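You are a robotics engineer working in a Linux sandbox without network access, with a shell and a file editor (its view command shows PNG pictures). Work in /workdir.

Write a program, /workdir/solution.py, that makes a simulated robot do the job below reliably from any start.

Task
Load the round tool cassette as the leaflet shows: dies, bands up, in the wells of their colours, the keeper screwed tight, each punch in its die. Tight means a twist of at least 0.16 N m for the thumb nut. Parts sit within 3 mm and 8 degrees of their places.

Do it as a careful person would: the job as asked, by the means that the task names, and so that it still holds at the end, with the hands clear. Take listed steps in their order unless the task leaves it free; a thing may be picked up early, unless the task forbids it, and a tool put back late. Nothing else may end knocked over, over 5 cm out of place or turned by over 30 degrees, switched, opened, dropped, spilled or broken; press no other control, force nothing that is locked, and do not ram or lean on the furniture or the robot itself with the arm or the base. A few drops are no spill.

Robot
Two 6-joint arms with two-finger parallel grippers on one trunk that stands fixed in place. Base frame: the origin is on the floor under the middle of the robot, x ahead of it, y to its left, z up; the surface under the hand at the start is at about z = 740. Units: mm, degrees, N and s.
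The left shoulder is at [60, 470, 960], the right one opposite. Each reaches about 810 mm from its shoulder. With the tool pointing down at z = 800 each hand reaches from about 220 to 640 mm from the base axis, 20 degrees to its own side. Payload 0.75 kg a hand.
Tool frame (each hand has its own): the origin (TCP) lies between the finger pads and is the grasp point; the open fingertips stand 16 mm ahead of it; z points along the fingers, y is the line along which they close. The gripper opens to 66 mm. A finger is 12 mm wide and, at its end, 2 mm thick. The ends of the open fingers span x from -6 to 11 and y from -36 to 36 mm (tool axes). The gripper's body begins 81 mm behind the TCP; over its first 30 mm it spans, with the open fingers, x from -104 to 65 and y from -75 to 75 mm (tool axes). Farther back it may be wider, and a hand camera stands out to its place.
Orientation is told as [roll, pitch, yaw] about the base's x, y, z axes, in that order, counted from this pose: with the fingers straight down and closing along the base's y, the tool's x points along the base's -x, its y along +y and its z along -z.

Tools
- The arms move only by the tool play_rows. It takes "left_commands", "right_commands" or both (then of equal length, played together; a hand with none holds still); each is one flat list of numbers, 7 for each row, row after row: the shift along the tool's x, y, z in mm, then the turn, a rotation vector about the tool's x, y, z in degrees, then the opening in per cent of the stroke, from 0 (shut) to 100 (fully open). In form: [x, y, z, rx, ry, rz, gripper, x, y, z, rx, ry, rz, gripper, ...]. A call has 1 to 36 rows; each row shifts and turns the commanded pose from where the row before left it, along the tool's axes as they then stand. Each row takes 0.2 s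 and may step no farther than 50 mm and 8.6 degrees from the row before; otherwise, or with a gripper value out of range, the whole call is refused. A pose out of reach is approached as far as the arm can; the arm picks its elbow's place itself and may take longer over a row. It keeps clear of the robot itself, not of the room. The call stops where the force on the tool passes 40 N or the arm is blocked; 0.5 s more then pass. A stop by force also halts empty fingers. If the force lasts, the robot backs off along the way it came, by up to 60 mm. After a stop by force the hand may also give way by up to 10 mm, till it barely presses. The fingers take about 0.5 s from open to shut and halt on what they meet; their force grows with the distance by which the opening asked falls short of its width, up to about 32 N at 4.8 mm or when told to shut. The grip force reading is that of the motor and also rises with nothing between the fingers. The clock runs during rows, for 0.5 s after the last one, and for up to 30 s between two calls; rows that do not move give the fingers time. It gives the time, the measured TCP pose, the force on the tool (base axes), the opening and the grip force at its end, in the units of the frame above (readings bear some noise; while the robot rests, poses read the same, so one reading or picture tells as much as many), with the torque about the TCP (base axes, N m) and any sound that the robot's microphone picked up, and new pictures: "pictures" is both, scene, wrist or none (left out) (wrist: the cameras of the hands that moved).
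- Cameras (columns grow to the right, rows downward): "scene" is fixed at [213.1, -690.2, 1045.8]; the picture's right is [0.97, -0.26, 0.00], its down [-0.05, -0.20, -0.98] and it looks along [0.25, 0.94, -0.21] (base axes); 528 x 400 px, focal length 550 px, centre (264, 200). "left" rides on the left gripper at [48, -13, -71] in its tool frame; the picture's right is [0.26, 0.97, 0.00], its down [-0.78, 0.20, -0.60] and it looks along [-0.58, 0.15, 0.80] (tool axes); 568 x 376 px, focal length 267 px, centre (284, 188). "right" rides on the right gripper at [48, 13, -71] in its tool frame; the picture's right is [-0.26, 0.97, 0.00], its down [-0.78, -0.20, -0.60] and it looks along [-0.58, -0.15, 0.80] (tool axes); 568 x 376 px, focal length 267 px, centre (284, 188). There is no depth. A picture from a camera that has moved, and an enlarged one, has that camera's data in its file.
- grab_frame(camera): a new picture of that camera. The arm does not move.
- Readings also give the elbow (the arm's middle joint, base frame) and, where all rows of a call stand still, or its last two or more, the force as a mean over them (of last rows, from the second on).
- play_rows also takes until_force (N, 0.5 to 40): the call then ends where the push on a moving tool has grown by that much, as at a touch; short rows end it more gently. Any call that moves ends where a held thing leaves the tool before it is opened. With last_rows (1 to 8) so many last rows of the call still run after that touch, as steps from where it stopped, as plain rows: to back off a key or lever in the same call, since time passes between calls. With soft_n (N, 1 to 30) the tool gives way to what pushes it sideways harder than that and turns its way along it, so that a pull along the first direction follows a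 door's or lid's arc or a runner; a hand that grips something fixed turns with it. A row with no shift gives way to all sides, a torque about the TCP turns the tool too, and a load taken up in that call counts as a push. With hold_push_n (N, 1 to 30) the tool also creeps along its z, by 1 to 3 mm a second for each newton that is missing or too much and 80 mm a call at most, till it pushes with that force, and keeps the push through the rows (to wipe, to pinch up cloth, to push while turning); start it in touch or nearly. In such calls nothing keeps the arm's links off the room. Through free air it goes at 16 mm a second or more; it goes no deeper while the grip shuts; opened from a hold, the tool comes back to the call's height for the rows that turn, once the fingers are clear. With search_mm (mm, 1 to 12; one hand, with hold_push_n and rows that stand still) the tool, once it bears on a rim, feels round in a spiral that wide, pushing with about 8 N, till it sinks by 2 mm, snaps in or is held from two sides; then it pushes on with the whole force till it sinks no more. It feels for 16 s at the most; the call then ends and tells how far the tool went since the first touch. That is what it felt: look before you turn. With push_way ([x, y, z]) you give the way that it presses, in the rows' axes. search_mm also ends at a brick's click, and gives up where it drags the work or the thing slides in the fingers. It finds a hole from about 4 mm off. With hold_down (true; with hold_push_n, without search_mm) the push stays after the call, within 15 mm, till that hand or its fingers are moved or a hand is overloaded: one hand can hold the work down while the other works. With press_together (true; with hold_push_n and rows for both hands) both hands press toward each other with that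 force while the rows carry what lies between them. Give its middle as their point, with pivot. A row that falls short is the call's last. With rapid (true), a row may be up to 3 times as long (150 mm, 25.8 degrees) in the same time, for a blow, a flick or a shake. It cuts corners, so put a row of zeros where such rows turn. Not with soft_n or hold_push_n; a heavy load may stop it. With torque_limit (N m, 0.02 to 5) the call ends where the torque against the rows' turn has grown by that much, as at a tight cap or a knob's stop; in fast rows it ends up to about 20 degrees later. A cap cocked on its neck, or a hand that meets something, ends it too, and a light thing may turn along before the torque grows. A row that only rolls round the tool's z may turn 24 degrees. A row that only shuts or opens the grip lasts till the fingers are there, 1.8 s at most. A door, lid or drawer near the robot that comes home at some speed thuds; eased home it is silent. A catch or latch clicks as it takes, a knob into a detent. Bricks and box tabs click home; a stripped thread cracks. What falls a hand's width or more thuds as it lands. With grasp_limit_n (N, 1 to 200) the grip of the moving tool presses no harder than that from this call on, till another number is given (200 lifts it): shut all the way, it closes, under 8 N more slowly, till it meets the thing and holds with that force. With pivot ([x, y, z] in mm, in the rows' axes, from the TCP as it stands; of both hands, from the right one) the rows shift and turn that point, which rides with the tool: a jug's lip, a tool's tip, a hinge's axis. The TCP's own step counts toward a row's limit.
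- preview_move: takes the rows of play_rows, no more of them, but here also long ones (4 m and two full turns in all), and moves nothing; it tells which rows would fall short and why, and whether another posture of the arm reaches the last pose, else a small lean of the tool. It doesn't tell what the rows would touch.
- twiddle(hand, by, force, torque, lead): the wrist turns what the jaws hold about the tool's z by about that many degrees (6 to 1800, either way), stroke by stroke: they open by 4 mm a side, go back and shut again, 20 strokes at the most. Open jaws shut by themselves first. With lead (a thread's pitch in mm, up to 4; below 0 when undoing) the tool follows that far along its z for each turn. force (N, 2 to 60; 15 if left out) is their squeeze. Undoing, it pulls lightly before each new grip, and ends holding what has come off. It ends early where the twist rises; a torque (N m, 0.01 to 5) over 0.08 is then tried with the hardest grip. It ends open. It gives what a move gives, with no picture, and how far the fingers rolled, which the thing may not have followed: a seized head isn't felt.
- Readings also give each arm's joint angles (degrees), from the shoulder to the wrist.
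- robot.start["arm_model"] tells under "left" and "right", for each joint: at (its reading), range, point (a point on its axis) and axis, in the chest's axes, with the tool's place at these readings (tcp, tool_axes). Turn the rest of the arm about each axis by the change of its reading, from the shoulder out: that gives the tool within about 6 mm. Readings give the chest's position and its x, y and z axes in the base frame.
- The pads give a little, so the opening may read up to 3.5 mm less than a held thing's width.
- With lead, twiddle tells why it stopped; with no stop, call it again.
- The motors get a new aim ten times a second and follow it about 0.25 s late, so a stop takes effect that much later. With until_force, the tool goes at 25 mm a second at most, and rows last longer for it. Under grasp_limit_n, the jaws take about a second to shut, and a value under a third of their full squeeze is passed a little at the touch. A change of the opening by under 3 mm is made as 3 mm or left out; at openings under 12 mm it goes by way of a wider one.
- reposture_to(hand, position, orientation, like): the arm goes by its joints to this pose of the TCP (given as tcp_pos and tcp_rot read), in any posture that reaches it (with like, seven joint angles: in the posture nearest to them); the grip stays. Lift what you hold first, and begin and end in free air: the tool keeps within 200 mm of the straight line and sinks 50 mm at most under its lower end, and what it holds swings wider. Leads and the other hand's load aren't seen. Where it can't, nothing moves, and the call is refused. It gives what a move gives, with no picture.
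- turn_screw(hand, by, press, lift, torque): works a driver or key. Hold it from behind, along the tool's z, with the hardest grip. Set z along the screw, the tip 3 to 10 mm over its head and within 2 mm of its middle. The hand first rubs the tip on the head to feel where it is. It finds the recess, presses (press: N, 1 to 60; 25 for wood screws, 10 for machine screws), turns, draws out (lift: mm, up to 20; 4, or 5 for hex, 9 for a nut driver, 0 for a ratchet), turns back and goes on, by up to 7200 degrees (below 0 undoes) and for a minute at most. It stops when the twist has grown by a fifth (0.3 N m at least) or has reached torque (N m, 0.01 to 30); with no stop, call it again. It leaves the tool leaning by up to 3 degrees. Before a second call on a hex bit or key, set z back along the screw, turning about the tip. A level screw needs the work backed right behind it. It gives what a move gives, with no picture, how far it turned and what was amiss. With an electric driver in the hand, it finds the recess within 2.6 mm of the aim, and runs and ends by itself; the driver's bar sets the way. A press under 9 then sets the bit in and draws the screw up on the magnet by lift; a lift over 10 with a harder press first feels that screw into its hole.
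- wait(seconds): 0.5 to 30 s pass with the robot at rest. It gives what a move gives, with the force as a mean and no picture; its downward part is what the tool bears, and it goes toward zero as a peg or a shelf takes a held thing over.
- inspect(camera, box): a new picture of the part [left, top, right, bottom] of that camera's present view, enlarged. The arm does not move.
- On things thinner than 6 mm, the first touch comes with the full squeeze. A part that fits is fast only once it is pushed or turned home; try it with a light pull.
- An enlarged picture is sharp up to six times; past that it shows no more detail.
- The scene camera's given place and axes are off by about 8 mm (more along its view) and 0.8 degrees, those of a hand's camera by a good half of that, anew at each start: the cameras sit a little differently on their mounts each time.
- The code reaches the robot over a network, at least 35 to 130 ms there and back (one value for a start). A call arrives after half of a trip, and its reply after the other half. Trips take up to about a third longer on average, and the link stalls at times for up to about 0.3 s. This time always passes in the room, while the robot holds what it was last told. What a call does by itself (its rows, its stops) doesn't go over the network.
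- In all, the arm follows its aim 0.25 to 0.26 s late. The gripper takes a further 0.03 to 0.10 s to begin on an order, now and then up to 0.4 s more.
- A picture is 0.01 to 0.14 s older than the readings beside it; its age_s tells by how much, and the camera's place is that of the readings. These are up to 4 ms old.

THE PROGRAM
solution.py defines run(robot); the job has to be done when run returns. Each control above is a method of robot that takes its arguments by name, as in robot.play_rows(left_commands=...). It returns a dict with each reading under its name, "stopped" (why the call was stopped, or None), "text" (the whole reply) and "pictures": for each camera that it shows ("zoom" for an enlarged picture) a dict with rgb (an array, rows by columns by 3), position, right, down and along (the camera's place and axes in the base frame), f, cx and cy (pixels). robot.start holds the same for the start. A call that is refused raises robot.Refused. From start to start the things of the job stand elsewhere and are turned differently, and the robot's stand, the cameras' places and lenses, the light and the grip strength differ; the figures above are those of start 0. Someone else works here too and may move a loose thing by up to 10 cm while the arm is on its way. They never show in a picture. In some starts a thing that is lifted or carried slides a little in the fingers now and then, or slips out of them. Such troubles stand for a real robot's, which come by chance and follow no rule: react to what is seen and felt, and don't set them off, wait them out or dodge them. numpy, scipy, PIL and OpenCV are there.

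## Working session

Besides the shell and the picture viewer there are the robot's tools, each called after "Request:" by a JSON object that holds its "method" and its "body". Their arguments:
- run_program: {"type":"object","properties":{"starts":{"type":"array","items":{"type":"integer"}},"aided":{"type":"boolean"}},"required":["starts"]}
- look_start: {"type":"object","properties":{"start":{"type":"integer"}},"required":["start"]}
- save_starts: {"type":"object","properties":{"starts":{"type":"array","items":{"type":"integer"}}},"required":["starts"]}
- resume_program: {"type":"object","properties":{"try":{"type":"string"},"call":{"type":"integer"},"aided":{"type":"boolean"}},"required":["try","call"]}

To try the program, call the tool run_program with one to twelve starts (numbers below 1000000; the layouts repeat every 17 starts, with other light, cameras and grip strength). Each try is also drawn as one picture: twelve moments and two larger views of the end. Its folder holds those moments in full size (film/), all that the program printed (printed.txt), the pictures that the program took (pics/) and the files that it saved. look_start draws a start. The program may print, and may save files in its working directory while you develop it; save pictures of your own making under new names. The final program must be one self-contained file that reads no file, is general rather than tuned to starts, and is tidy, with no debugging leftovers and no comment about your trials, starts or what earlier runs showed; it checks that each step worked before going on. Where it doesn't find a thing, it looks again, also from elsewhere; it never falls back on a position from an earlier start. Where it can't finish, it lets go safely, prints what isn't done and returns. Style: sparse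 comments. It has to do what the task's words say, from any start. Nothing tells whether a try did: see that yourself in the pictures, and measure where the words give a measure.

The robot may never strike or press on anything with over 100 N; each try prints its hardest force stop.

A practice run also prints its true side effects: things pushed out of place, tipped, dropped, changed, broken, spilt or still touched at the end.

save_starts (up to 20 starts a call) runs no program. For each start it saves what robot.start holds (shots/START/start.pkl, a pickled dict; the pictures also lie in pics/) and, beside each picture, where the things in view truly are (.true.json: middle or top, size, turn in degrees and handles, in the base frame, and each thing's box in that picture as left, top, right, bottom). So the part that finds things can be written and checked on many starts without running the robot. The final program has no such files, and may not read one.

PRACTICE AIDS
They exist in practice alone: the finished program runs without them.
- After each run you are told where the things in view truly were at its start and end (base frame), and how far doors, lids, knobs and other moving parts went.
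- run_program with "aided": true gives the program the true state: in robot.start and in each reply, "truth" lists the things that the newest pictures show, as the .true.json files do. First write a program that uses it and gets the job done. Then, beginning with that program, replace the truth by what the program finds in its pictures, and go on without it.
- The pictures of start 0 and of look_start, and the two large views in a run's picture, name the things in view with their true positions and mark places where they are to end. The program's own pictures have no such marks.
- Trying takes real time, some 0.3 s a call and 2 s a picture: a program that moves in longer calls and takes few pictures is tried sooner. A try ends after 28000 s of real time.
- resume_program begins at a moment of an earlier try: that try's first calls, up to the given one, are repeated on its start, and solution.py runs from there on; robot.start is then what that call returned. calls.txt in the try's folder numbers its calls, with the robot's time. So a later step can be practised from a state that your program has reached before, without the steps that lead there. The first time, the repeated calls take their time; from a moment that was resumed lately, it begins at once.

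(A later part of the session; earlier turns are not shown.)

View /workdir/tmp/n2042.png

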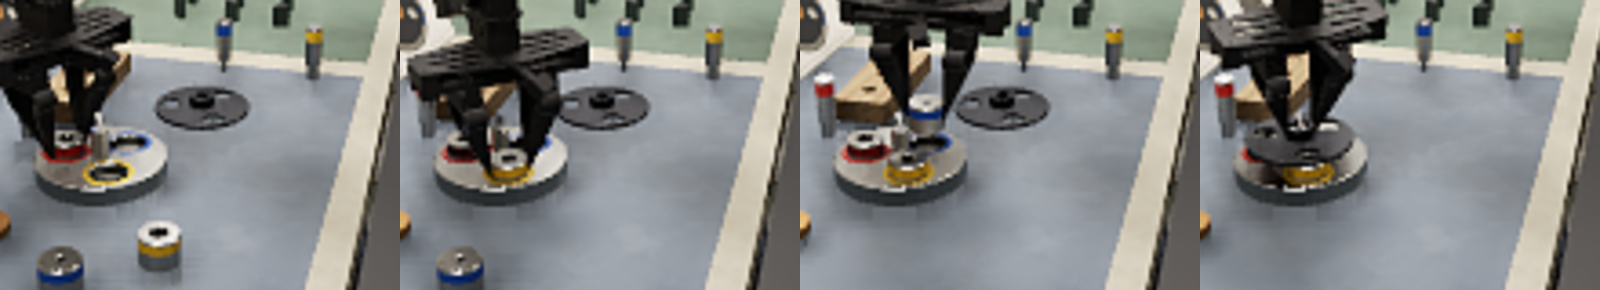

